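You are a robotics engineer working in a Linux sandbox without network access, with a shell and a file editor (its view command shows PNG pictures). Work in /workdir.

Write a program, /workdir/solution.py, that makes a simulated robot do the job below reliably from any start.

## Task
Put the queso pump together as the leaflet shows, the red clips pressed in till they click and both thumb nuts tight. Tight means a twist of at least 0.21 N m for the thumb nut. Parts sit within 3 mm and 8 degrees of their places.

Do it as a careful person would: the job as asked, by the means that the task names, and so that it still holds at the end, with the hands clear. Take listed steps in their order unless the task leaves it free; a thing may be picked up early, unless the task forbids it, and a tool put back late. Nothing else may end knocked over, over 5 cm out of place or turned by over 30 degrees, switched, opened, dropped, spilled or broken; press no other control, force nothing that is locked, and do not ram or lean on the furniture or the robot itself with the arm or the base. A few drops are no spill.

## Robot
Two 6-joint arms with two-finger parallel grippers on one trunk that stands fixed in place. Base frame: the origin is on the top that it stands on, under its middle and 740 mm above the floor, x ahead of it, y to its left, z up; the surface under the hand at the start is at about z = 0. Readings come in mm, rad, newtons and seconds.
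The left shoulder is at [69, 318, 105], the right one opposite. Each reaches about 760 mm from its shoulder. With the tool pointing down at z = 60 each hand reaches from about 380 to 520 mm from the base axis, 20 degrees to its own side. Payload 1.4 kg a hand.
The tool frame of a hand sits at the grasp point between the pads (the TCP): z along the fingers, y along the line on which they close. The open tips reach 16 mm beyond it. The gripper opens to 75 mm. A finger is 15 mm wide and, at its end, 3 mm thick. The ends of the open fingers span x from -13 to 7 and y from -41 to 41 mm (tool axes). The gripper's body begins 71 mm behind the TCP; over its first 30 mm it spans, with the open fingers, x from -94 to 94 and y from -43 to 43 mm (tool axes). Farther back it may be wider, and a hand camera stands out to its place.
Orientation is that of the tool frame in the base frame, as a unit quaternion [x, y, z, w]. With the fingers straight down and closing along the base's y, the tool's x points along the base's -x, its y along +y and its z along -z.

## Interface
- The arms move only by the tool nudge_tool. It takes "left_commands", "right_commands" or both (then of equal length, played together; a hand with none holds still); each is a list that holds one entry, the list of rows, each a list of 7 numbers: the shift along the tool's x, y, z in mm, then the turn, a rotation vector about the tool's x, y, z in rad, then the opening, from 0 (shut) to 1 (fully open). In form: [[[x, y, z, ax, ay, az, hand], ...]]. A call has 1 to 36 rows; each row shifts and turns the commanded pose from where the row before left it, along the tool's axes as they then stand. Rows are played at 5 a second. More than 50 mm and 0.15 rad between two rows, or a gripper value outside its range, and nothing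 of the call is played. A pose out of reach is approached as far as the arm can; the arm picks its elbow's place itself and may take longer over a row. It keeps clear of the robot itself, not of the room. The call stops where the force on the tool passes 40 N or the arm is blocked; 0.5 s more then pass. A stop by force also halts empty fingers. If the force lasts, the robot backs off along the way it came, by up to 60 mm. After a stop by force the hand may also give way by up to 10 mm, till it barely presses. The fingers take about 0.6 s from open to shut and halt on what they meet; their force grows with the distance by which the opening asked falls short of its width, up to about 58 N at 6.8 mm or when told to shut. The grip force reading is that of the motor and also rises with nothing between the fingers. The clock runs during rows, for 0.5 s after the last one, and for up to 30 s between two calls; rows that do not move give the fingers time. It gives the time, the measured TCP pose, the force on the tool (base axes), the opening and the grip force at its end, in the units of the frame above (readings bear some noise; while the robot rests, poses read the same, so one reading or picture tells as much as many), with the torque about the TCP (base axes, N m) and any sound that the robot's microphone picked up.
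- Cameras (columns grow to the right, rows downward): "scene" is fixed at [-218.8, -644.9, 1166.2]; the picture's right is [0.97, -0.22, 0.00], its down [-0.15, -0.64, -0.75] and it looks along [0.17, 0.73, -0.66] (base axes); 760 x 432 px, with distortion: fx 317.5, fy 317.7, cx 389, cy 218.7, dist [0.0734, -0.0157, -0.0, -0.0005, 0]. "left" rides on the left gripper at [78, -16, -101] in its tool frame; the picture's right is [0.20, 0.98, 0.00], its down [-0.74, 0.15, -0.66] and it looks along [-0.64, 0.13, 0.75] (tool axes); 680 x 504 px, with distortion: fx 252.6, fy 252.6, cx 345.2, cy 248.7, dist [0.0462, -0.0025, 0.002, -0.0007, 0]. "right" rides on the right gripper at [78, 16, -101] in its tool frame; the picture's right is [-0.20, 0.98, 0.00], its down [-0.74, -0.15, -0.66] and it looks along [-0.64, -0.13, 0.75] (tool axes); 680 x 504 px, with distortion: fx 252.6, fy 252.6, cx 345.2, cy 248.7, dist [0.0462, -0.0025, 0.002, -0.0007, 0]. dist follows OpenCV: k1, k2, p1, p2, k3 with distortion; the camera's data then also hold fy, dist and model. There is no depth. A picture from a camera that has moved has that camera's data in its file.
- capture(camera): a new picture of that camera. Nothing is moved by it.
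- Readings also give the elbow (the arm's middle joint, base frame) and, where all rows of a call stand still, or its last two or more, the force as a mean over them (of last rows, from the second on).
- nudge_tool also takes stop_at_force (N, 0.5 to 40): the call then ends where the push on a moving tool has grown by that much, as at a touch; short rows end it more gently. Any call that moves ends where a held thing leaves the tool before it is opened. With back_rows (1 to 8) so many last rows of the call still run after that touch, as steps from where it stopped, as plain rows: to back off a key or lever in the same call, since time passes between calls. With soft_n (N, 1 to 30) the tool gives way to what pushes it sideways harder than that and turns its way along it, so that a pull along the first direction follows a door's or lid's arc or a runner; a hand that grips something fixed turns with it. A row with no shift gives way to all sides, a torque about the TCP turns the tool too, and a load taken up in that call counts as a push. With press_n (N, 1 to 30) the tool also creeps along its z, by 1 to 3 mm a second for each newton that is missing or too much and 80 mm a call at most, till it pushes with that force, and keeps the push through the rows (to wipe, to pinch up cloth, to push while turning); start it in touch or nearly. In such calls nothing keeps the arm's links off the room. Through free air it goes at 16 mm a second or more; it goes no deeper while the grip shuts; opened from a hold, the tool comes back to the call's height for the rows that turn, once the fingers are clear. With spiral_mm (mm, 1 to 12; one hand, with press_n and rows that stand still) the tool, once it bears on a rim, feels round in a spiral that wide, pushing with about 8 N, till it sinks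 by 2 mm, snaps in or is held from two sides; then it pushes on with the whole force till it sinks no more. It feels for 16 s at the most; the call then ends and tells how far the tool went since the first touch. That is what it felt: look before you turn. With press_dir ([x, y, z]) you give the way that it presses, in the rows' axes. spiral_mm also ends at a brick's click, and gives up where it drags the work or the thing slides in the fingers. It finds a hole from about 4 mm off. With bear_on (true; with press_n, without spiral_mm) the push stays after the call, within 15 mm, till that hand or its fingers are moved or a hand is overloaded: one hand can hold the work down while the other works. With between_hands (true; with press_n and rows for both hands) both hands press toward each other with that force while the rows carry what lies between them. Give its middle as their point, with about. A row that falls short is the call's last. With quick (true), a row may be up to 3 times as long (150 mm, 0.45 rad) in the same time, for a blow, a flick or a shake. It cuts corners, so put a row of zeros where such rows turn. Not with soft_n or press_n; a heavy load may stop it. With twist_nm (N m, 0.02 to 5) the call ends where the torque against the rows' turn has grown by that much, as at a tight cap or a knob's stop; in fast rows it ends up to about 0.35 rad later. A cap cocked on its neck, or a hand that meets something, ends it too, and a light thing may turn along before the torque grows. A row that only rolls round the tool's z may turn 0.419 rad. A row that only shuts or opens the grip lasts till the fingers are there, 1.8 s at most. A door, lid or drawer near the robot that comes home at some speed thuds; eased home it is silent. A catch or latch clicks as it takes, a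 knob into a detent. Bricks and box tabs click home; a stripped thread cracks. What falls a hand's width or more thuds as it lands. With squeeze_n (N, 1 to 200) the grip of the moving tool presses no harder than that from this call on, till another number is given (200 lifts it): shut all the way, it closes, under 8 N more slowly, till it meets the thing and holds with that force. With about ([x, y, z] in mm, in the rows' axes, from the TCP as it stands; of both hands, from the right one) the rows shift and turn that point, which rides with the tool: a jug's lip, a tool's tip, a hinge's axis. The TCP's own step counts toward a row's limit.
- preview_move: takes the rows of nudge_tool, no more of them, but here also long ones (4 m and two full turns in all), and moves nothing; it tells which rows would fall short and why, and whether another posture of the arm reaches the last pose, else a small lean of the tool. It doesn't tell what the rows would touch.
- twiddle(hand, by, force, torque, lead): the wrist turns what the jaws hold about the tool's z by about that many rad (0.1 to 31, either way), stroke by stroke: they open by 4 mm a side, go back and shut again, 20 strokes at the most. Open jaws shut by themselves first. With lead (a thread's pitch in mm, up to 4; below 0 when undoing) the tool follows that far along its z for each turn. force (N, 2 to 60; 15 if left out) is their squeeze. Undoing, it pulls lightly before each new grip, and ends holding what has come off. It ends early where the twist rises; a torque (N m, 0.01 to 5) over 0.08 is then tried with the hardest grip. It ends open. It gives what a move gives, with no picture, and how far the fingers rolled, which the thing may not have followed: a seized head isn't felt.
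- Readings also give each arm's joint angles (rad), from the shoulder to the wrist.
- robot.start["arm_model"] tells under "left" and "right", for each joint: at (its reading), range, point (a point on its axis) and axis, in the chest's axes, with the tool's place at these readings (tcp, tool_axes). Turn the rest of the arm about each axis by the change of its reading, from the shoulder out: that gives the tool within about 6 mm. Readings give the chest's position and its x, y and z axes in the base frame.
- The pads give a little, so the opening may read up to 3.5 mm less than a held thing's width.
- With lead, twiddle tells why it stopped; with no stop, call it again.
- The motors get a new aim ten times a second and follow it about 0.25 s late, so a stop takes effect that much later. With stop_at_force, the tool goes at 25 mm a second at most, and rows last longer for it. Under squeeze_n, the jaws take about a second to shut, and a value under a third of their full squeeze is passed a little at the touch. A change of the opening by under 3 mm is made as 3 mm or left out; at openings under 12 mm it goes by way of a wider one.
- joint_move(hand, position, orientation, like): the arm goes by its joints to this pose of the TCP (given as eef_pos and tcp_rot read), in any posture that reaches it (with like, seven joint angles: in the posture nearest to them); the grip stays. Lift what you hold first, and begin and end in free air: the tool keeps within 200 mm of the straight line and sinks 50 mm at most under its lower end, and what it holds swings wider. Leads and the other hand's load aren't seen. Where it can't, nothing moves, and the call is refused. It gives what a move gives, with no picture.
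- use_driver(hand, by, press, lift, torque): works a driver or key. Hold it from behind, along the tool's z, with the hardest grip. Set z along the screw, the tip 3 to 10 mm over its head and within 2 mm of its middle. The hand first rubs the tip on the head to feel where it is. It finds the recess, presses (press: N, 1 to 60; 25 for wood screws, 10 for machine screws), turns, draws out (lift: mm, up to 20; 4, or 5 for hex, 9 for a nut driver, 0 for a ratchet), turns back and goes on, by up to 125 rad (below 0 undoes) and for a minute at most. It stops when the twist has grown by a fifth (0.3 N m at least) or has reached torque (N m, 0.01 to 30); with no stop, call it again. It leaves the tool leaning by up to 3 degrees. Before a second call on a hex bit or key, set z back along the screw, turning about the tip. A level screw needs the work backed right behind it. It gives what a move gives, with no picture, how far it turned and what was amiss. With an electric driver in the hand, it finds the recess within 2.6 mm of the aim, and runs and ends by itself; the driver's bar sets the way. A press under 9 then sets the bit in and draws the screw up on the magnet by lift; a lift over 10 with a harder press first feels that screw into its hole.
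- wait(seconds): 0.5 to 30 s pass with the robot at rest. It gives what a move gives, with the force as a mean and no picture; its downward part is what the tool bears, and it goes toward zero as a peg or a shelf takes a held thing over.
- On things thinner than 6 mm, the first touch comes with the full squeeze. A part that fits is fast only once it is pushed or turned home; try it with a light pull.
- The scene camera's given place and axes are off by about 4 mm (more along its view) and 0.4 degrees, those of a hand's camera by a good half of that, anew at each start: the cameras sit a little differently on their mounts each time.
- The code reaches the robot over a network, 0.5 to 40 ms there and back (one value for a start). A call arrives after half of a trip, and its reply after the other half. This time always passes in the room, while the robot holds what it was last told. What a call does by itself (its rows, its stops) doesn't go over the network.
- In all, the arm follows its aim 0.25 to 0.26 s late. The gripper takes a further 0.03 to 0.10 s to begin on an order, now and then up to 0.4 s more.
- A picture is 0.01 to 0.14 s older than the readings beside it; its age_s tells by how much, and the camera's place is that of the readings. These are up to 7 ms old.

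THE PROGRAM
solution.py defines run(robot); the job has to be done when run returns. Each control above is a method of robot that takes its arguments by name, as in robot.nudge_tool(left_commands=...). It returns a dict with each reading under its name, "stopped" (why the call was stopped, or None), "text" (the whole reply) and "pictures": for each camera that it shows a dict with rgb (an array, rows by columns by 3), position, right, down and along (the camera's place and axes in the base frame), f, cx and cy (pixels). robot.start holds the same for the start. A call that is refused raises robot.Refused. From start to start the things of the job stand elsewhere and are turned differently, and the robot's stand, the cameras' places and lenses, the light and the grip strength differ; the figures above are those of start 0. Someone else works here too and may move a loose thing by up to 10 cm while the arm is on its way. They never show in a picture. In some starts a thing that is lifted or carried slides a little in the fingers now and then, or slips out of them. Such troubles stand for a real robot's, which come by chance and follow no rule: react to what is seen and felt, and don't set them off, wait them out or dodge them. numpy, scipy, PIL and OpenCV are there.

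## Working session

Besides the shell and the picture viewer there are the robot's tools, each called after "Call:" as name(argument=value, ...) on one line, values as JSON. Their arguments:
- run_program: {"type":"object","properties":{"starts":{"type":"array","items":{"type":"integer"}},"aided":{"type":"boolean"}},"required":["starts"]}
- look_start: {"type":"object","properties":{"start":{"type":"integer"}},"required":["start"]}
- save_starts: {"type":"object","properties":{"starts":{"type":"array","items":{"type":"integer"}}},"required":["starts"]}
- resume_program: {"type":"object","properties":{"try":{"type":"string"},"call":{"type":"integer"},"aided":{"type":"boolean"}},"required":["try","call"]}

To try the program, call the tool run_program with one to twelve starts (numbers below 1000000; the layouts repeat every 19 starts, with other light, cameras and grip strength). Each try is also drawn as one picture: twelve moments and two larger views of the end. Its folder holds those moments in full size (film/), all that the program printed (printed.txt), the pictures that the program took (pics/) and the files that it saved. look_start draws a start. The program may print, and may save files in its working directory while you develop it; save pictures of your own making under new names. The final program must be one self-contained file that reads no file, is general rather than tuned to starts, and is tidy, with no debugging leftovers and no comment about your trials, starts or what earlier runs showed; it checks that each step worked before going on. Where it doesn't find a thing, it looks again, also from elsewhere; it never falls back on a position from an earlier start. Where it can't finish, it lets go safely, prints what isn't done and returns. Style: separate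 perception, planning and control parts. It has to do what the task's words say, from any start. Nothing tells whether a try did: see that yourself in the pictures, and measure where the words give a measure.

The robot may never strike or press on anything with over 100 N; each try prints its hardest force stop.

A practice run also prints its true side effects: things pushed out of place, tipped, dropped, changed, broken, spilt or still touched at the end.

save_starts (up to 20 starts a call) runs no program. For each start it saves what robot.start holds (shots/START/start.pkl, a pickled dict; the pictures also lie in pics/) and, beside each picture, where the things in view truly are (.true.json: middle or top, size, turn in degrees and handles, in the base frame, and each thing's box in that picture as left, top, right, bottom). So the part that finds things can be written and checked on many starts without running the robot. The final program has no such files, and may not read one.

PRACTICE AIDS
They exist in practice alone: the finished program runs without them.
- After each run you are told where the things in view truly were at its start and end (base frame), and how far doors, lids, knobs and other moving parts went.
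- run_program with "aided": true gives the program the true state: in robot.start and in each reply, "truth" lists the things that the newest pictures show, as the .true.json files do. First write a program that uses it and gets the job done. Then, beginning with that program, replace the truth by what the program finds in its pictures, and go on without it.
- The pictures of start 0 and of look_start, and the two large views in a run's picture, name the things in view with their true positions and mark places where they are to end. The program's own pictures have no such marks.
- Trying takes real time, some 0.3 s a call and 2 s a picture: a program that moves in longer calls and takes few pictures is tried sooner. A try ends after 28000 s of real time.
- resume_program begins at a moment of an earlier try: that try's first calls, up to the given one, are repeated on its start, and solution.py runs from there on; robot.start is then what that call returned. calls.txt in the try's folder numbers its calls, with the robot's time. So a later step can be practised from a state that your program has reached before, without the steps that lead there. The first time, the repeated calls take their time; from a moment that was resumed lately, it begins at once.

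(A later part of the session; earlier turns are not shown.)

View /workdir/v.png

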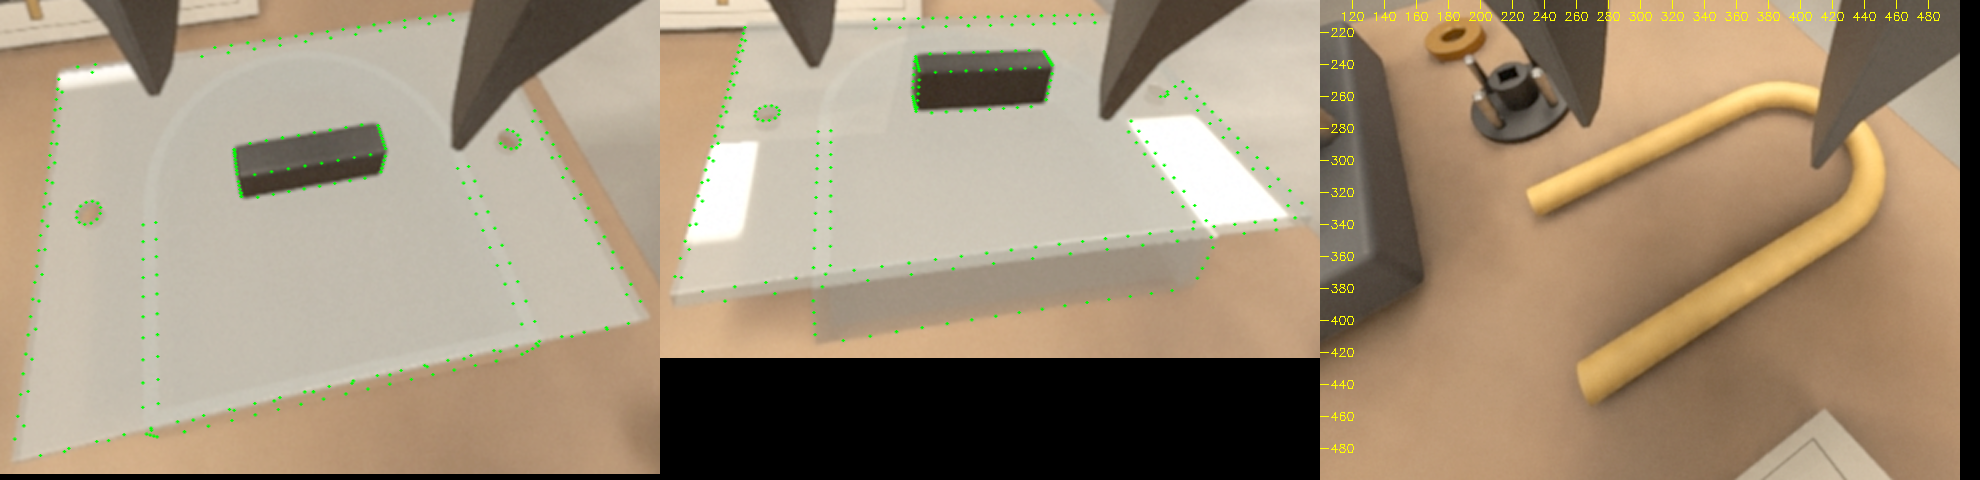

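```bash
cd /workdir; ls; ls dev runs start0/pics; cat dev/kin.py; cat dev/cam.py; cat dev/arm0.py; cat dev/mont.py
```

```text
all_truth.txt
dev
pics
runs
shots
solution.py
start0
v.png
dev:
__pycache__
arm0.py
ba.py
ba0.py
ba1.py
ba2.py
ba3.py
ba4.py
cal1.py
cal11.pkl
cal2.py
cam.py
fing.py
fr.py
kin.py
mont.py
x11.pkl

runs:
002_start10
003_start11
004_start11
005_start11
006_start11

start0/pics:
000_left.json
000_left.png
000_right.json
000_right.png
000_scene.json
000_scene.png
import numpy as np
from scipy.spatial.transform import Rotation as Rot
DOWN = np.diag([-1., 1., -1.])
def rot(v):
    v=np.asarray(v,float); a=np.linalg.norm(v)
    if a<1e-12: return np.eye(3)
    k=v/a; K=np.array([[0,-k[2],k[1]],[k[2],0,-k[0]],[-k[1],k[0],0]])
    return np.eye(3)+np.sin(a)*K+(1-np.cos(a))*K@K
def rotvec(R): return Rot.from_matrix(R).as_rotvec()
def Rz(a): return rot([0,0,a])
def Ry(a): return rot([0,a,0])
def Rx(a): return rot([a,0,0])
J=[0,1,3,4,5,6]
class Kin:
    def __init__(s, m, chest):
        s.q0=np.array(m['at'])[J]; s.lim=np.array(m['range'])[J]
        s.pt=np.array(m['point'])[J]+chest; s.ax=np.array(m['axis'])[J]
        s.ax/=np.linalg.norm(s.ax,axis=1)[:,None]
        s.tcp=np.array(m['tcp'])+chest
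        U,_,V=np.linalg.svd(np.array(m['tool_axes']).T); s.R0=U@V
    def fk(s,q,full=False):
        R=np.eye(3); t=np.zeros(3); P=[];A=[]
        for i in range(6):
            P.append(R@s.pt[i]+t); A.append(R@s.ax[i])
            Ri=rot(s.ax[i]*(q[i]-s.q0[i]))
            t=t+R@(s.pt[i]-Ri@s.pt[i]); R=R@Ri
        p=R@s.tcp+t
        if full: return p,R@s.R0,np.array(P),np.array(A)
        return p,R@s.R0
    def ik(s,p,R,q=None,clip=False):
        q=np.array(s.q0 if q is None else q,float)
        for it in range(60):
            pc,Rc,P,A=s.fk(q,True)
            e=np.r_[p-pc,200*rotvec(R@Rc.T)]
            if np.linalg.norm(e)<0.02: return q,True
            Jm=np.vstack([np.cross(A,pc-P).T,200*A.T])
            dq=np.linalg.solve(Jm.T@Jm+4*np.eye(6),Jm.T@e)
            q=q+dq*min(1,0.4/np.abs(dq).max())
        return q,False
def gn(f,x,n=5):
    x=np.array(x,float)
    for i in range(n):
        r=f(x); Jm=np.array([(f(x+1e-5*e)-r)/1e-5 for e in np.eye(len(x))]).T
        x-=np.linalg.lstsq(Jm,r,rcond=None)[0]
    return x
import numpy as np, cv2
from kin import *
class Cam:
    def __init__(s,pic):
        s.f,s.fy,s.cx,s.cy=pic['f'],pic.get('fy',pic['f']),pic['cx'],pic['cy']; s.d=np.array(pic.get('dist',[0]*5),float)
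        M=np.array([pic['right'],pic['down'],pic['along']],float).T; U,_,V=np.linalg.svd(M)
        s.R=U@V; s.p=np.array(pic['position'],float)
    def px(s,X):
        x=X[...,0]/X[...,2]; y=X[...,1]/X[...,2]; r=x*x+y*y; k1,k2,p1,p2,k3=s.d
        g=1+r*(k1+r*(k2+r*k3))
        return np.stack([s.f*(x*g+2*p1*x*y+p2*(r+2*x*x))+s.cx, s.fy*(y*g+p1*(r+2*y*y)+2*p2*x*y)+s.cy],-1)
    def proj(s,P): return s.px((np.asarray(P,float)-s.p)@s.R)
    def ray(s,uv):
        K=np.array([[s.f,0,s.cx],[0,s.fy,s.cy],[0,0,1]])
        n=cv2.undistortPoints(np.asarray(uv,float).reshape(-1,1,2),K,s.d).reshape(-1,2)
        return np.c_[n,np.ones(len(n))]@s.R.T
import numpy as np, pickle
from kin import *
np.set_printoptions(precision=2,suppress=True,linewidth=170)
LOG=[]; VERB=[0]
class Arm:
    def __init__(s, robot, side, model=None):
        s.robot, s.side = robot, side
        st=pickle.load(open('/workdir/shots/11/start.pkl','rb')) if 'arm_model' not in robot.start else robot.start
        s.k=Kin(st['arm_model'][side],np.array([0,0,105.]))
        s.read(robot.start); s.cp, s.cR = s.p.copy(), s.R.copy(); s.g = 1.0
    def read(s, r):
        s.p = np.array(r[s.side+'_eef_pos']); s.R = Rot.from_quat(r[s.side+'_tcp_rot']).as_matrix(); s.r = r
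        s.q=np.array(r[s.side+'_joint angles'])[J]; s.F=np.array(r[s.side+'_wrist_force']); s.T=np.array(r[s.side+'_torque'])
        s.w=r[s.side+'_gripper_width']
    def log(s,kind,**kw):
        LOG.append(dict(kind=kind,side=s.side,cp=s.cp.copy(),cR=s.cR.copy(),p=s.p,R=s.R,q=s.q,F=s.F,T=s.T,t=s.r['time'],w=s.w,**kw))
    def ok(s,p,R):
        q,g=s.k.ik(np.array(p,float),R,s.q)
        return g and (q>s.k.lim[:,0]+0.01).all() and (q<s.k.lim[:,1]-0.01).all()
    def jmove(s,p,R):
        p=np.array(p,float)
        r=s.robot.joint_move(hand=s.side,position=[float(x) for x in p],orientation=[float(x) for x in Rot.from_matrix(R).as_quat()])
        s.cp,s.cR=p,R; s.read(r); s.log('jmove'); s.show('jmove'); return r
    def show(s,n):
        if VERB[0] or s.r["stopped"] or "out of reach" in s.r["text"]: print(n, s.cp.round(1), 'err', s.p-s.cp, 'rot', np.degrees(rotvec(s.R @ s.cR.T)).round(1), s.r['stopped'], s.F, s.w, 'OUT' if 'out of reach' in s.r['text'] else '')
    def goto(s, p, R=None, step=40, g=None, still=0, **kw):
        p = np.array(p, float)
        if R is None: R=s.cR
        if g is not None: s.g=g
        rv = rotvec(s.cR.T @ R)
        n = int(max(1, np.ceil(np.linalg.norm(p-s.cp)/step), np.ceil(np.linalg.norm(rv)/0.14)))
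        rows = []; Rc = s.cR
        for i in range(n):
            rows.append([*map(float, Rc.T @ (p-s.cp)/n), *map(float, rv/n), s.g])
            Rc = Rc @ rot(rv/n)
        rows+= [[0,0,0,0,0,0,s.g]]*still
        r = s.robot.nudge_tool(**{s.side+'_commands':[rows]}, **kw)
        s.cp, s.cR = p, R; s.read(r); s.log('goto'); s.show('goto')
        return r
    def snap(s,name=None):
        r=s.robot.capture(camera=s.side); pic=r['pictures'][s.side]
        s.log('snap',pic=pic,name=name,truth=r.get('truth')); return pic
def save(): pickle.dump(LOG,open('log.pkl','wb'))
def aim(target, yaw, tilt, dist, side='left', off=22):
    """tool pose whose camera sees target `off` deg from tool z toward image centre"""
    R=Rz(np.radians(yaw))@Ry(-np.radians(tilt))@DOWN
    cam=np.array([78,-16 if side=='left' else 16,-101.])
    d=np.array([-np.sin(np.radians(off)),0.07 if side=='left' else -0.07,np.cos(np.radians(off))])
    return np.array(target)-R@(cam+d*dist),R
import cv2,numpy as np,pickle,sys
def mont(ims,cols,out='/workdir/v.png'):
    h=max(i.shape[0] for i in ims); w=max(i.shape[1] for i in ims)
    ims=[cv2.copyMakeBorder(i,0,h-i.shape[0],0,w-i.shape[1],cv2.BORDER_CONSTANT) for i in ims]
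    while len(ims)%cols: ims.append(np.zeros_like(ims[0]))
    cv2.imwrite(out,np.vstack([np.hstack(ims[i:i+cols]) for i in range(0,len(ims),cols)]))
def up(im,f): return cv2.resize(im,None,fx=f,fy=f,interpolation=cv2.INTER_CUBIC)
def bgr(pic): return np.ascontiguousarray(pic['rgb'][:,:,::-1])
def flip(im): return cv2.rotate(im,cv2.ROTATE_180)
def gam(im,g=0.6): return (255*(im/255.)**g).astype(np.uint8)
def snaps(run,name=None): return [e for e in pickle.load(open(f'/workdir/runs/{run}/log.pkl','rb')) if e['kind']=='snap' and (name is None or e['name']==name)]
def zoom(pic,x0,y0,x1,y1,f,g=0.7,grid=20):
    """crop of the 180-degree flipped picture, with ticks in flipped pixel coordinates"""
    im=up(gam(flip(bgr(pic)),g)[y0:y1,x0:x1],f)
    for x in range((x0//grid+1)*grid,x1,grid):
        X=int((x-x0+.5)*f); cv2.line(im,(X,0),(X,8),(0,255,255)); cv2.putText(im,str(x),(X-12,20),0,0.4,(0,255,255))
    for y in range((y0//grid+1)*grid,y1,grid):
        Y=int((y-y0+.5)*f); cv2.line(im,(0,Y),(8,Y),(0,255,255)); cv2.putText(im,str(y),(10,Y+4),0,0.4,(0,255,255))
    return im
```

```bash
cd /workdir; cat all_truth.txt | head -150; wc all_truth.txt
```

```text
--- start 0
   pump housing [325.0, 350.0, 70.0] [172.0, 166.0, 116.0] yaw -90.0 tilt 0 [12.0, 128.0] []
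   bronze bush [160.0, 583.0, 13.0] [36.0, 34.0, 9.0] yaw 63.0 tilt 33 [-3.0, 30.0] []
   black rotor [311.0, 500.0, 29.0] [58.0, 58.0, 34.0] yaw -90.0 tilt 0 [12.0, 46.0] []
   white roller [249.0, 519.0, 22.0] [19.0, 18.0, 20.0] yaw -78.0 tilt 0 [12.0, 32.0] []
   white roller [147.0, 673.0, 9.0] [19.0, 18.0, 20.0] yaw 85.0 tilt 90 [0.0, 18.0] []
   white roller [145.0, 81.0, 10.0] [19.0, 18.0, 20.0] yaw 92.0 tilt 0 [0.0, 20.0] []
   white roller [388.0, 24.0, 22.0] [19.0, 18.0, 20.0] yaw 173.0 tilt 0 [12.0, 32.0] []
   blue retainer [256.0, 679.0, 22.0] [45.0, 45.0, 20.0] yaw -156.0 tilt 0 [12.0, 32.0] []
   pump tube [421.0, 572.0, 19.0] [93.0, 164.0, 14.0] yaw 0.0 tilt 0 [12.0, 26.0] []
   clear cover [411.0, 135.0, 35.0] [172.0, 120.0, 47.0] yaw -90.0 tilt 0 [12.0, 59.0] []
   red tube clip [157.0, 248.0, 14.0] [32.0, 12.0, 33.0] yaw -166.0 tilt 90 [0.0, 27.0] []
   red tube clip [252.0, 111.0, 18.0] [32.0, 12.0, 33.0] yaw 140.0 tilt 90 [12.0, 24.0] []
   thumb nut [180.0, 432.0, 21.0] [30.0, 30.0, 18.0] yaw 88.0 tilt 0 [12.0, 30.0] []
   thumb nut [280.0, -23.0, 9.0] [30.0, 30.0, 18.0] yaw -56.0 tilt 180 [0.0, 18.0] []
   loose red shirt [272.0, -147.0, 44.0] None yaw None tilt None None ['corners', 'top_z', 'own_corners', 'lies_open', 'neck']
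   brown prep board [436.0, 350.0, 6.0] [660.0, 540.0, 12.0] yaw -90.0 tilt 0 [0.0, 12.0] []
--- start 1
   pump housing [325.0, -50.0, 70.0] [172.0, 166.0, 116.0] yaw -90.0 tilt 0 [12.0, 128.0] []
   bronze bush [186.0, 276.0, 17.0] [36.0, 34.0, 9.0] yaw 147.0 tilt 0 [12.0, 21.0] []
   black rotor [250.0, 118.0, 29.0] [58.0, 58.0, 34.0] yaw 101.0 tilt 0 [12.0, 46.0] []
   white roller [478.0, 61.0, 22.0] [19.0, 18.0, 20.0] yaw 59.0 tilt 0 [12.0, 32.0] []
   white roller [191.0, 164.0, 22.0] [19.0, 18.0, 20.0] yaw -148.0 tilt 0 [12.0, 32.0] []
   white roller [180.0, -360.0, 22.0] [19.0, 18.0, 20.0] yaw -95.0 tilt 0 [12.0, 32.0] []
   white roller [315.0, -313.0, 22.0] [19.0, 18.0, 20.0] yaw -172.0 tilt 0 [12.0, 32.0] []
   blue retainer [314.0, 244.0, 22.0] [45.0, 45.0, 20.0] yaw -55.0 tilt 0 [12.0, 32.0] []
   pump tube [421.0, 172.0, 19.0] [93.0, 164.0, 14.0] yaw 0.0 tilt 0 [12.0, 26.0] []
   clear cover [411.0, -265.0, 35.0] [172.0, 120.0, 47.0] yaw -90.0 tilt 0 [12.0, 59.0] []
   red tube clip [79.0, -53.0, 6.0] [32.0, 12.0, 33.0] yaw 41.0 tilt 90 [0.0, 12.0] []
   red tube clip [285.0, -387.0, 15.0] [32.0, 12.0, 33.0] yaw 44.0 tilt 99 [0.0, 29.0] []
   thumb nut [183.0, -19.0, 21.0] [30.0, 30.0, 18.0] yaw -69.0 tilt 0 [12.0, 30.0] []
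   thumb nut [463.0, -90.0, 21.0] [30.0, 30.0, 18.0] yaw 62.0 tilt 0 [12.0, 30.0] []
   brown prep board [436.0, -50.0, 6.0] [660.0, 540.0, 12.0] yaw -90.0 tilt 0 [0.0, 12.0] []
   loose red shirt [272.0, -547.0, 44.0] None yaw None tilt None None ['corners', 'top_z', 'own_corners', 'lies_open', 'neck']
--- start 2
   pump housing [300.0, 279.0, 70.0] [172.0, 166.0, 116.0] yaw 79.0 tilt 0 [12.0, 128.0] []
   bronze bush [195.0, 684.0, 14.0] [36.0, 34.0, 9.0] yaw -166.0 tilt 36 [-2.0, 31.0] []
   black rotor [295.0, 534.0, 29.0] [58.0, 58.0, 34.0] yaw -91.0 tilt 0 [12.0, 46.0] []
   white roller [281.0, 617.0, 22.0] [19.0, 18.0, 20.0] yaw 34.0 tilt 0 [12.0, 32.0] []
   white roller [184.0, 582.0, 22.0] [19.0, 18.0, 20.0] yaw -72.0 tilt 0 [12.0, 32.0] []
   white roller [214.0, 44.0, 22.0] [19.0, 18.0, 20.0] yaw 2.0 tilt 0 [12.0, 32.0] []
   white roller [307.0, 133.0, 22.0] [19.0, 18.0, 20.0] yaw -94.0 tilt 0 [12.0, 32.0] []
   blue retainer [398.0, 687.0, 20.0] [45.0, 45.0, 20.0] yaw 52.0 tilt 23 [-1.0, 41.0] []
   pump tube [421.0, 552.0, 19.0] [93.0, 164.0, 14.0] yaw -6.0 tilt 0 [12.0, 26.0] []
   clear cover [398.0, 69.0, 35.0] [172.0, 120.0, 47.0] yaw -95.0 tilt 0 [12.0, 59.0] []
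   red tube clip [174.0, 180.0, 18.0] [32.0, 12.0, 33.0] yaw -137.0 tilt 90 [12.0, 24.0] []
   red tube clip [428.0, 298.0, 18.0] [32.0, 12.0, 33.0] yaw -89.0 tilt 90 [12.0, 24.0] []
   thumb nut [140.0, 228.0, 9.0] [30.0, 30.0, 18.0] yaw -102.0 tilt 0 [0.0, 18.0] []
   thumb nut [272.0, -17.0, 9.0] [30.0, 30.0, 18.0] yaw -45.0 tilt 180 [0.0, 18.0] []
   brown prep board [436.0, 350.0, 6.0] [660.0, 540.0, 12.0] yaw -90.0 tilt 0 [0.0, 12.0] []
   queso pump leaflet [603.0, 350.0, 145.0] [420.0, 193.0, 265.0] yaw -90.0 tilt 0 [12.0, 277.0] []
--- start 3
   pump housing [309.0, 355.0, 70.0] [172.0, 166.0, 116.0] yaw -88.0 tilt 0 [12.0, 128.0] []
   bronze bush [165.0, 571.0, 17.0] [36.0, 34.0, 9.0] yaw 81.0 tilt 0 [12.0, 21.0] []
   black rotor [256.0, 661.0, 29.0] [58.0, 58.0, 34.0] yaw 9.0 tilt 0 [12.0, 46.0] []
   white roller [458.0, 467.0, 22.0] [19.0, 18.0, 20.0] yaw 37.0 tilt 0 [12.0, 32.0] []
   white roller [350.0, 505.0, 22.0] [19.0, 18.0, 20.0] yaw -39.0 tilt 0 [12.0, 32.0] []
   white roller [191.0, -5.0, 9.0] [19.0, 18.0, 20.0] yaw -2.0 tilt 90 [-3.0, 21.0] []
   white roller [272.0, 30.0, 22.0] [19.0, 18.0, 20.0] yaw 117.0 tilt 0 [12.0, 32.0] []
   blue retainer [404.0, 484.0, 22.0] [45.0, 45.0, 20.0] yaw -179.0 tilt 0 [12.0, 32.0] []
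   pump tube [415.0, 627.0, 19.0] [93.0, 164.0, 14.0] yaw 176.0 tilt 0 [12.0, 26.0] []
   clear cover [401.0, 142.0, 35.0] [172.0, 120.0, 47.0] yaw -88.0 tilt 0 [12.0, 59.0] []
   red tube clip [173.0, 386.0, 18.0] [32.0, 12.0, 33.0] yaw 125.0 tilt 90 [12.0, 24.0] []
   red tube clip [160.0, 144.0, 18.0] [32.0, 12.0, 33.0] yaw -51.0 tilt 90 [12.0, 24.0] []
   thumb nut [263.0, 196.0, 21.0] [30.0, 30.0, 18.0] yaw -38.0 tilt 0 [12.0, 30.0] []
   thumb nut [286.0, 134.0, 21.0] [30.0, 30.0, 18.0] yaw -88.0 tilt 0 [12.0, 30.0] []
   loose red shirt [272.0, -147.0, 44.0] None yaw None tilt None None ['corners', 'top_z', 'own_corners', 'lies_open', 'neck']
   brown prep board [420.0, 358.0, 6.0] [660.0, 540.0, 12.0] yaw -88.0 tilt 0 [0.0, 12.0] []
--- start 4
   pump housing [325.0, 350.0, 70.0] [172.0, 166.0, 116.0] yaw -90.0 tilt 0 [12.0, 128.0] []
   bronze bush [470.0, 414.0, 17.0] [36.0, 34.0, 9.0] yaw -119.0 tilt 0 [12.0, 21.0] []
   black rotor [415.0, 533.0, 29.0] [58.0, 58.0, 34.0] yaw -62.0 tilt 0 [12.0, 46.0] []
   white roller [262.0, 697.0, 9.0] [19.0, 18.0, 20.0] yaw -172.0 tilt 90 [-4.0, 22.0] []
   white roller [144.0, 479.0, 9.0] [19.0, 18.0, 20.0] yaw 89.0 tilt 90 [0.0, 18.0] []
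   white roller [223.0, -14.0, 9.0] [19.0, 18.0, 20.0] yaw 180.0 tilt 90 [0.0, 18.0] []
   white roller [247.0, 108.0, 22.0] [19.0, 18.0, 20.0] yaw -3.0 tilt 0 [12.0, 32.0] []
   blue retainer [308.0, 567.0, 22.0] [45.0, 45.0, 20.0] yaw -84.0 tilt 0 [12.0, 32.0] []
   pump tube [464.0, 668.0, 19.0] [93.0, 164.0, 14.0] yaw 114.0 tilt 0 [12.0, 26.0] []
   clear cover [411.0, 135.0, 35.0] [172.0, 120.0, 47.0] yaw -90.0 tilt 0 [12.0, 59.0] []
   red tube clip [159.0, 159.0, 15.0] [32.0, 12.0, 33.0] yaw -76.0 tilt 117 [0.0, 30.0] []
   red tube clip [319.0, 140.0, 18.0] [32.0, 12.0, 33.0] yaw -149.0 tilt 90 [12.0, 24.0] []
   thumb nut [155.0, 388.0, 14.0] [30.0, 30.0, 18.0] yaw 127.0 tilt 50 [-8.0, 36.0] []
   thumb nut [358.0, 10.0, 14.0] [30.0, 30.0, 18.0] yaw 178.0 tilt 50 [-4.0, 32.0] []
   loose red shirt [272.0, -147.0, 44.0] None yaw None tilt None None ['corners', 'top_z', 'own_corners', 'lies_open', 'neck']
   brown prep board [436.0, 350.0, 6.0] [660.0, 540.0, 12.0] yaw -90.0 tilt 0 [0.0, 12.0] []
--- start 5
   pump housing [325.0, -50.0, 70.0] [172.0, 166.0, 116.0] yaw -90.0 tilt 0 [12.0, 128.0] []
   bronze bush [458.0, 4.0, 17.0] [36.0, 34.0, 9.0] yaw -19.0 tilt 0 [12.0, 21.0] []
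   black rotor [290.0, 152.0, 29.0] [58.0, 58.0, 34.0] yaw 2.0 tilt 0 [12.0, 46.0] []
   white roller [228.0, 174.0, 22.0] [19.0, 18.0, 20.0] yaw 20.0 tilt 0 [12.0, 32.0] []
   white roller [478.0, 69.0, 22.0] [19.0, 18.0, 20.0] yaw 169.0 tilt 0 [12.0, 32.0] []
   white roller [180.0, -362.0, 22.0] [19.0, 18.0, 20.0] yaw -92.0 tilt 0 [12.0, 32.0] []
   white roller [479.0, -172.0, 22.0] [19.0, 18.0, 20.0] yaw 75.0 tilt 0 [12.0, 32.0] []
   blue retainer [219.0, 265.0, 22.0] [45.0, 45.0, 20.0] yaw 125.0 tilt 0 [12.0, 32.0] []
   pump tube [494.0, 248.0, 19.0] [93.0, 164.0, 14.0] yaw 108.0 tilt 0 [12.0, 26.0] []
   clear cover [420.0, -349.0, 35.0] [172.0, 120.0, 47.0] yaw -169.0 tilt 0 [12.0, 59.0] []
   red tube clip [309.0, -173.0, 18.0] [32.0, 12.0, 33.0] yaw -38.0 tilt 90 [12.0, 24.0] []
   red tube clip [243.0, -390.0, 14.0] [32.0, 12.0, 33.0] yaw -17.0 tilt 113 [0.0, 28.0] []
   thumb nut [155.0, -40.0, 14.0] [30.0, 30.0, 18.0] yaw 8.0 tilt 46 [-5.0, 32.0] []
   thumb nut [443.0, -213.0, 21.0] [30.0, 30.0, 18.0] yaw 97.0 tilt 0 [12.0, 30.0] []
   brown prep board [436.0, -50.0, 6.0] [660.0, 540.0, 12.0] yaw -90.0 tilt 0 [0.0, 12.0] []
   loose red shirt [272.0, -547.0, 44.0] None yaw None tilt None None ['corners', 'top_z', 'own_corners', 'lies_open', 'neck']
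--- start 6
   pump housing [303.0, 352.0, 70.0] [172.0, 166.0, 116.0] yaw -176.0 tilt 0 [12.0, 128.0] []
   bronze bush [176.0, 614.0, 17.0] [36.0, 34.0, 9.0] yaw -18.0 tilt 0 [12.0, 21.0] []
   black rotor [282.0, 496.0, 29.0] [58.0, 58.0, 34.0] yaw 72.0 tilt 0 [12.0, 46.0] []
   white roller [175.0, 527.0, 22.0] [19.0, 18.0, 20.0] yaw 174.0 tilt 0 [12.0, 32.0] []
   white roller [285.0, 646.0, 22.0] [19.0, 18.0, 20.0] yaw -143.0 tilt 0 [12.0, 32.0] []
   white roller [194.0, 66.0, 22.0] [19.0, 18.0, 20.0] yaw 164.0 tilt 0 [12.0, 32.0] []
   white roller [193.0, 140.0, 22.0] [19.0, 18.0, 20.0] yaw -36.0 tilt 0 [12.0, 32.0] []
   blue retainer [207.0, 684.0, 21.0] [45.0, 45.0, 20.0] yaw 43.0 tilt 25 [-1.0, 43.0] []
   pump tube [421.0, 572.0, 19.0] [93.0, 164.0, 14.0] yaw 0.0 tilt 0 [12.0, 26.0] []
   clear cover [362.0, 51.0, 35.0] [172.0, 120.0, 47.0] yaw -85.0 tilt 0 [12.0, 59.0] []
   red tube clip [129.0, 423.0, 6.0] [32.0, 12.0, 33.0] yaw -130.0 tilt 90 [0.0, 12.0] []
   red tube clip [262.0, 76.0, 18.0] [32.0, 12.0, 33.0] yaw -95.0 tilt 90 [12.0, 24.0] []
   thumb nut [271.0, 174.0, 21.0] [30.0, 30.0, 18.0] yaw -74.0 tilt 0 [12.0, 30.0] []
   thumb nut [440.0, 262.0, 21.0] [30.0, 30.0, 18.0] yaw 64.0 tilt 0 [12.0, 30.0] []
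   brown prep board [436.0, 350.0, 6.0] [660.0, 540.0, 12.0] yaw -90.0 tilt 0 [0.0, 12.0] []
   queso pump leaflet [603.0, 350.0, 145.0] [420.0, 193.0, 265.0] yaw -90.0 tilt 0 [12.0, 277.0] []
--- start 7
   pump housing [325.0, -50.0, 70.0] [172.0, 166.0, 116.0] yaw -90.0 tilt 0 [12.0, 128.0] []
   bronze bush [458.0, 40.0, 17.0] [36.0, 34.0, 9.0] yaw -10.0 tilt 0 [12.0, 21.0] []
   black rotor [297.0, 115.0, 29.0] [58.0, 58.0, 34.0] yaw 149.0 tilt 0 [12.0, 46.0] []
   white roller [243.0, 181.0, 22.0] [19.0, 18.0, 20.0] yaw 44.0 tilt 0 [12.0, 32.0] []
   white roller [145.0, 250.0, 9.0] [19.0, 18.0, 20.0] yaw -86.0 tilt 90 [-3.0, 21.0] []
   white roller [188.0, -369.0, 22.0] [19.0, 18.0, 20.0] yaw 21.0 tilt 0 [12.0, 32.0] []
   white roller [437.0, -143.0, 22.0] [19.0, 18.0, 20.0] yaw -7.0 tilt 0 [12.0, 32.0] []
   blue retainer [311.0, 262.0, 22.0] [45.0, 45.0, 20.0] yaw -20.0 tilt 0 [12.0, 32.0] []
   pump tube [421.0, 172.0, 19.0] [93.0, 164.0, 14.0] yaw 0.0 tilt 0 [12.0, 26.0] []
   clear cover [411.0, -265.0, 35.0] [172.0, 120.0, 47.0] yaw -90.0 tilt 0 [12.0, 59.0] []
   red tube clip [180.0, -90.0, 18.0] [32.0, 12.0, 33.0] yaw 130.0 tilt 90 [12.0, 24.0] []
   red tube clip [310.0, -388.0, 13.0] [32.0, 12.0, 33.0] yaw -46.0 tilt 90 [0.0, 27.0] []
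   thumb nut [133.0, -99.0, 9.0] [30.0, 30.0, 18.0] yaw -9.0 tilt 0 [0.0, 18.0] []
   thumb nut [323.0, -278.0, 21.0] [30.0, 30.0, 18.0] yaw -179.0 tilt 0 [12.0, 30.0] []
   brown prep board [436.0, -50.0, 6.0] [660.0, 540.0, 12.0] yaw -90.0 tilt 0 [0.0, 12.0] []
   loose red shirt [272.0, -547.0, 44.0] None yaw None tilt None None ['corners', 'top_z', 'own_corners', 'lies_open', 'neck']
--- start 8
   pump housing [325.0, 350.0, 70.0] [172.0, 166.0, 116.0] yaw -90.0 tilt 0 [12.0, 128.0] []
   bronze bush [303.0, 564.0, 17.0] [36.0, 34.0, 9.0] yaw 114.0 tilt 0 [12.0, 21.0] []
   black rotor [157.0, 682.0, 26.0] [58.0, 58.0, 34.0] yaw -167.0 tilt 20 [-4.0, 56.0] []
   white roller [380.0, 463.0, 22.0] [19.0, 18.0, 20.0] yaw -158.0 tilt 0 [12.0, 32.0] []
   white roller [234.0, 527.0, 22.0] [19.0, 18.0, 20.0] yaw 3.0 tilt 0 [12.0, 32.0] []
   white roller [154.0, 62.0, 10.0] [19.0, 18.0, 20.0] yaw 160.0 tilt 0 [0.0, 20.0] []
   white roller [258.0, 68.0, 22.0] [19.0, 18.0, 20.0] yaw -73.0 tilt 0 [12.0, 32.0] []
   blue retainer [287.0, 661.0, 22.0] [45.0, 45.0, 20.0] yaw -142.0 tilt 0 [12.0, 32.0] []
   pump tube [421.0, 572.0, 19.0] [93.0, 164.0, 14.0] yaw 0.0 tilt 0 [12.0, 26.0] []
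   clear cover [411.0, 135.0, 35.0] [172.0, 120.0, 47.0] yaw -90.0 tilt 0 [12.0, 59.0] []
   red tube clip [169.0, 372.0, 18.0] [32.0, 12.0, 33.0] yaw -179.0 tilt 90 [12.0, 24.0] []
   red tube clip [226.0, 135.0, 29.0] [32.0, 12.0, 33.0] yaw -90.0 tilt 0 [12.0, 45.0] []
   thumb nut [276.0, 150.0, 21.0] [30.0, 30.0, 18.0] yaw 59.0 tilt 0 [12.0, 30.0] []
  312  4544 26968 all_truth.txt
```

```bash
cd /workdir; sed -n 150,312p all_truth.txt | grep -v -e shirt -e leaflet | cut -c1-120 | sed -e 's/\.0//g' -e 's/ \[\]//' -e 's/\] \[[0-9, ]*\] yaw/] yaw/'
```

```text
   thumb nut [276, 150, 21] yaw 59 tilt 0 [12, 30]
   thumb nut [462, 265, 21] yaw 178 tilt 0 [12, 30]
   brown prep board [436, 350, 6] yaw -90 tilt 0 [0, 12]
--- start 9
   pump housing [325, 350, 70] yaw -90 tilt 0 [12, 128]
   black rotor [456, 387, 29] yaw -78 tilt 0 [12, 46]
   white roller [246, 661, 22] yaw 162 tilt 0 [12, 32]
   white roller [213, -8, 10] yaw -84 tilt 0 [0, 20]
   white roller [305, 86, 22] yaw -129 tilt 0 [12, 32]
   pump tube [421, 572, 19] yaw 0 tilt 0 [12, 26]
   clear cover [402, 46, 35] yaw 93 tilt 0 [12, 59]
   red tube clip [210, 268, 18] yaw 167 tilt 90 [12, 24]
   red tube clip [240, 79, 18] yaw 63 tilt 90 [12, 24]
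   thumb nut [182, 396, 21] yaw 124 tilt 0 [12, 30]
   thumb nut [447, 171, 21] yaw 116 tilt 0 [12, 30]
   brown prep board [436, 350, 6] yaw -90 tilt 0 [0, 12]
--- start 10
   pump housing [316, 356, 70] yaw -87 tilt 0 [12, 128]
   black rotor [183, 670, 29] yaw -173 tilt 0 [12, 46]
   white roller [160, 51, 10] yaw -147 tilt 0 [0, 20]
   white roller [271, 36, 22] yaw -69 tilt 0 [12, 32]
   blue retainer [304, 570, 22] yaw -87 tilt 0 [12, 32]
   pump tube [402, 582, 19] yaw 3 tilt 0 [12, 26]
   clear cover [411, 145, 35] yaw -87 tilt 0 [12, 59]
   red tube clip [142, 295, 13] yaw 135 tilt 77 [0, 25]
   thumb nut [240, 227, 21] yaw 163 tilt 0 [12, 30]
   thumb nut [257, 98, 21] yaw 126 tilt 0 [12, 30]
   brown prep board [427, 361, 6] yaw -87 tilt 0 [0, 12]
--- start 11
   pump housing [325, 350, 70] yaw -90 tilt 0 [12, 128]
   bronze bush [233, 473, 17] yaw 44 tilt 0 [12, 21]
   black rotor [311, 500, 29] yaw -90 tilt 0 [12, 46]
   white roller [260, 673, 22] yaw -122 tilt 0 [12, 32]
   white roller [217, 678, 22] yaw -35 tilt 0 [12, 32]
   white roller [148, 60, 10] yaw -7 tilt 0 [0, 20]
   white roller [319, 35, 22] yaw -98 tilt 0 [12, 32]
   blue retainer [161, 570, 21] yaw -165 tilt 28 [-1, 42]
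   pump tube [421, 572, 19] yaw 0 tilt 0 [12, 26]
   clear cover [411, 135, 35] yaw -90 tilt 0 [12, 59]
   red tube clip [237, 235, 18] yaw 38 tilt 90 [12, 24]
   red tube clip [226, 135, 29] yaw -90 tilt 0 [12, 45]
   thumb nut [128, 239, 9] yaw 131 tilt 0 [0, 18]
   thumb nut [304, 107, 21] yaw -117 tilt 0 [12, 30]
   brown prep board [436, 350, 6] yaw -90 tilt 0 [0, 12]
--- start 12
   pump housing [325, -50, 70] yaw -90 tilt 0 [12, 128]
   bronze bush [158, 155, 13] yaw -87 tilt 30 [0, 26]
   black rotor [453, 31, 29] yaw 87 tilt 0 [12, 46]
   white roller [280, 210, 22] yaw -2 tilt 0 [12, 32]
   white roller [393, 69, 22] yaw -126 tilt 0 [12, 32]
   white roller [223, -421, 10] yaw 96 tilt 0 [0, 20]
   white roller [235, -403, 9] yaw -6 tilt 90 [-3, 21]
   blue retainer [289, 111, 22] yaw -91 tilt 0 [12, 32]
   pump tube [428, 194, 19] yaw 12 tilt 0 [12, 26]
   clear cover [411, -265, 35] yaw -90 tilt 0 [12, 59]
   red tube clip [120, -58, 6] yaw -82 tilt 90 [0, 12]
   red tube clip [464, -71, 18] yaw 79 tilt 90 [12, 24]
   thumb nut [156, 69, 14] yaw -2 tilt 49 [-4, 31]
   thumb nut [314, -316, 21] yaw 39 tilt 0 [12, 30]
   brown prep board [436, -50, 6] yaw -90 tilt 0 [0, 12]
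--- start 13
   pump housing [325, 350, 70] yaw -90 tilt 0 [12, 128]
   bronze bush [279, 666, 17] yaw -89 tilt 0 [12, 21]
   black rotor [311, 500, 29] yaw -90 tilt 0 [12, 46]
   white roller [422, 479, 22] yaw -162 tilt 0 [12, 32]
   white roller [183, 539, 22] yaw -100 tilt 0 [12, 32]
   white roller [129, 101, 10] yaw -11 tilt 0 [0, 20]
   white roller [357, -3, 9] yaw -2 tilt 90 [-3, 21]
   blue retainer [181, 486, 22] yaw -162 tilt 0 [12, 32]
   pump tube [423, 603, 19] yaw -3 tilt 0 [12, 26]
   clear cover [411, 135, 35] yaw -90 tilt 0 [12, 59]
   red tube clip [467, 271, 18] yaw -2 tilt 90 [12, 24]
   thumb nut [223, 184, 21] yaw 3 tilt 0 [12, 30]
   thumb nut [446, 344, 21] yaw 89 tilt 0 [12, 30]
   brown prep board [436, 350, 6] yaw -90 tilt 0 [0, 12]
--- start 14
   pump housing [325, 350, 70] yaw -90 tilt 0 [12, 128]
   bronze bush [287, 520, 17] yaw 130 tilt 0 [12, 21]
   black rotor [410, 496, 29] yaw 92 tilt 0 [12, 46]
   white roller [201, 700, 9] yaw 3 tilt 90 [-4, 22]
   white roller [250, 650, 22] yaw -157 tilt 0 [12, 32]
   white roller [152, 119, 10] yaw 111 tilt 0 [0, 20]
   white roller [392, 21, 22] yaw -130 tilt 0 [12, 32]
   blue retainer [306, 638, 22] yaw 2 tilt 0 [12, 32]
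   pump tube [467, 623, 19] yaw -88 tilt 0 [12, 26]
   clear cover [411, 135, 35] yaw -90 tilt 0 [12, 59]
   red tube clip [197, 344, 18] yaw -30 tilt 90 [12, 24]
   red tube clip [226, 135, 29] yaw -90 tilt 0 [12, 45]
   thumb nut [179, 424, 21] yaw 157 tilt 0 [12, 30]
   thumb nut [315, 71, 21] yaw -34 tilt 0 [12, 30]
   brown prep board [436, 350, 6] yaw -90 tilt 0 [0, 12]
--- start 15
   pump housing [319, 348, 70] yaw -91 tilt 0 [12, 128]
   bronze bush [290, 673, 17] yaw 69 tilt 0 [12, 21]
   white roller [137, 505, 9] yaw -95 tilt 90 [-4, 22]
   white roller [350, 640, 22] yaw -175 tilt 0 [12, 32]
   white roller [205, 21, 22] yaw 109 tilt 0 [12, 32]
   white roller [180, 145, 22] yaw -86 tilt 0 [12, 32]
   blue retainer [155, 641, 19] yaw 99 tilt 22 [0, 38]
   pump tube [431, 529, 19] yaw 177 tilt 0 [12, 26]
   clear cover [401, 132, 35] yaw -91 tilt 0 [12, 59]
   red tube clip [183, 250, 18] yaw -125 tilt 90 [12, 24]
   red tube clip [241, 134, 18] yaw 113 tilt 90 [12, 24]
   thumb nut [164, 441, 21] yaw 9 tilt 0 [12, 30]
   thumb nut [458, 296, 21] yaw -107 tilt 0 [12, 30]
--- start 16
   pump housing [212, 69, 68] yaw 2 tilt 2 [8, 129]
   bronze bush [407, 67, 17] yaw -102 tilt 0 [12, 21]
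   black rotor [186, 359, 29] yaw 86 tilt 0 [12, 46]
   white roller [276, 277, 22] yaw -46 tilt 0 [12, 32]
   white roller [444, 190, 22] yaw -24 tilt 0 [12, 32]
   white roller [327, -163, 22] yaw 111 tilt 0 [12, 32]
   blue retainer [283, 360, 22] yaw 44 tilt 0 [12, 32]
   pump tube [415, 339, 19] yaw -7 tilt 0 [12, 26]
   clear cover [411, -165, 35] yaw -90 tilt 0 [12, 59]
   red tube clip [263, -103, 18] yaw -92 tilt 90 [12, 24]
   red tube clip [357, 54, 18] yaw -81 tilt 90 [12, 24]
   thumb nut [149, -63, 15] yaw 112 tilt 90 [-7, 36]
   thumb nut [344, -291, 14] yaw 50 tilt 49 [-8, 35]
   brown prep board [436, 50, 6] yaw -90 tilt 0 [0, 12]
--- start 17
   pump housing [223, 336, 68] yaw -2 tilt 1 [8, 129]
   bronze bush [404, 388, 17] yaw -48 tilt 0 [12, 21]
   black rotor [400, 523, 29] yaw 147 tilt 0 [12, 46]
   white roller [429, 330, 22] yaw -129 tilt 0 [12, 32]
   white roller [231, 25, 22] yaw 140 tilt 0 [12, 32]
   white roller [322, 34, 22] yaw 10 tilt 0 [12, 32]
   blue retainer [181, 567, 22] yaw -93 tilt 0 [12, 32]
   pump tube [330, 641, 19] yaw -96 tilt 0 [12, 26]
   clear cover [411, 135, 35] yaw -90 tilt 0 [12, 59]
   red tube clip [257, 148, 18] yaw 96 tilt 90 [12, 24]
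   thumb nut [258, 204, 21] yaw 125 tilt 0 [12, 30]
   thumb nut [277, 79, 21] yaw 118 tilt 0 [12, 30]
   brown prep board [436, 350, 6] yaw -90 tilt 0 [0, 12]
--- start 18
   pump housing [325, 350, 70] yaw -90 tilt 0 [12, 128]
   bronze bush [203, 477, 17] yaw -128 tilt 0 [12, 21]
   black rotor [447, 566, 29] yaw 107 tilt 0 [12, 46]
   white roller [173, 10, 10] yaw -139 tilt 0 [0, 20]
   white roller [397, 27, 22] yaw -174 tilt 0 [12, 32]
   blue retainer [295, 619, 22] yaw -178 tilt 0 [12, 32]
   pump tube [156, 662, 15] yaw -74 tilt 6 [0, 31]
   clear cover [411, 135, 35] yaw -90 tilt 0 [12, 59]
   red tube clip [337, 11, 15] yaw 137 tilt 73 [-1, 30]
   thumb nut [171, 219, 21] yaw -88 tilt 0 [12, 30]
   thumb nut [296, 130, 21] yaw -90 tilt 0 [12, 30]
   brown prep board [436, 350, 6] yaw -90 tilt 0 [0, 12]
```

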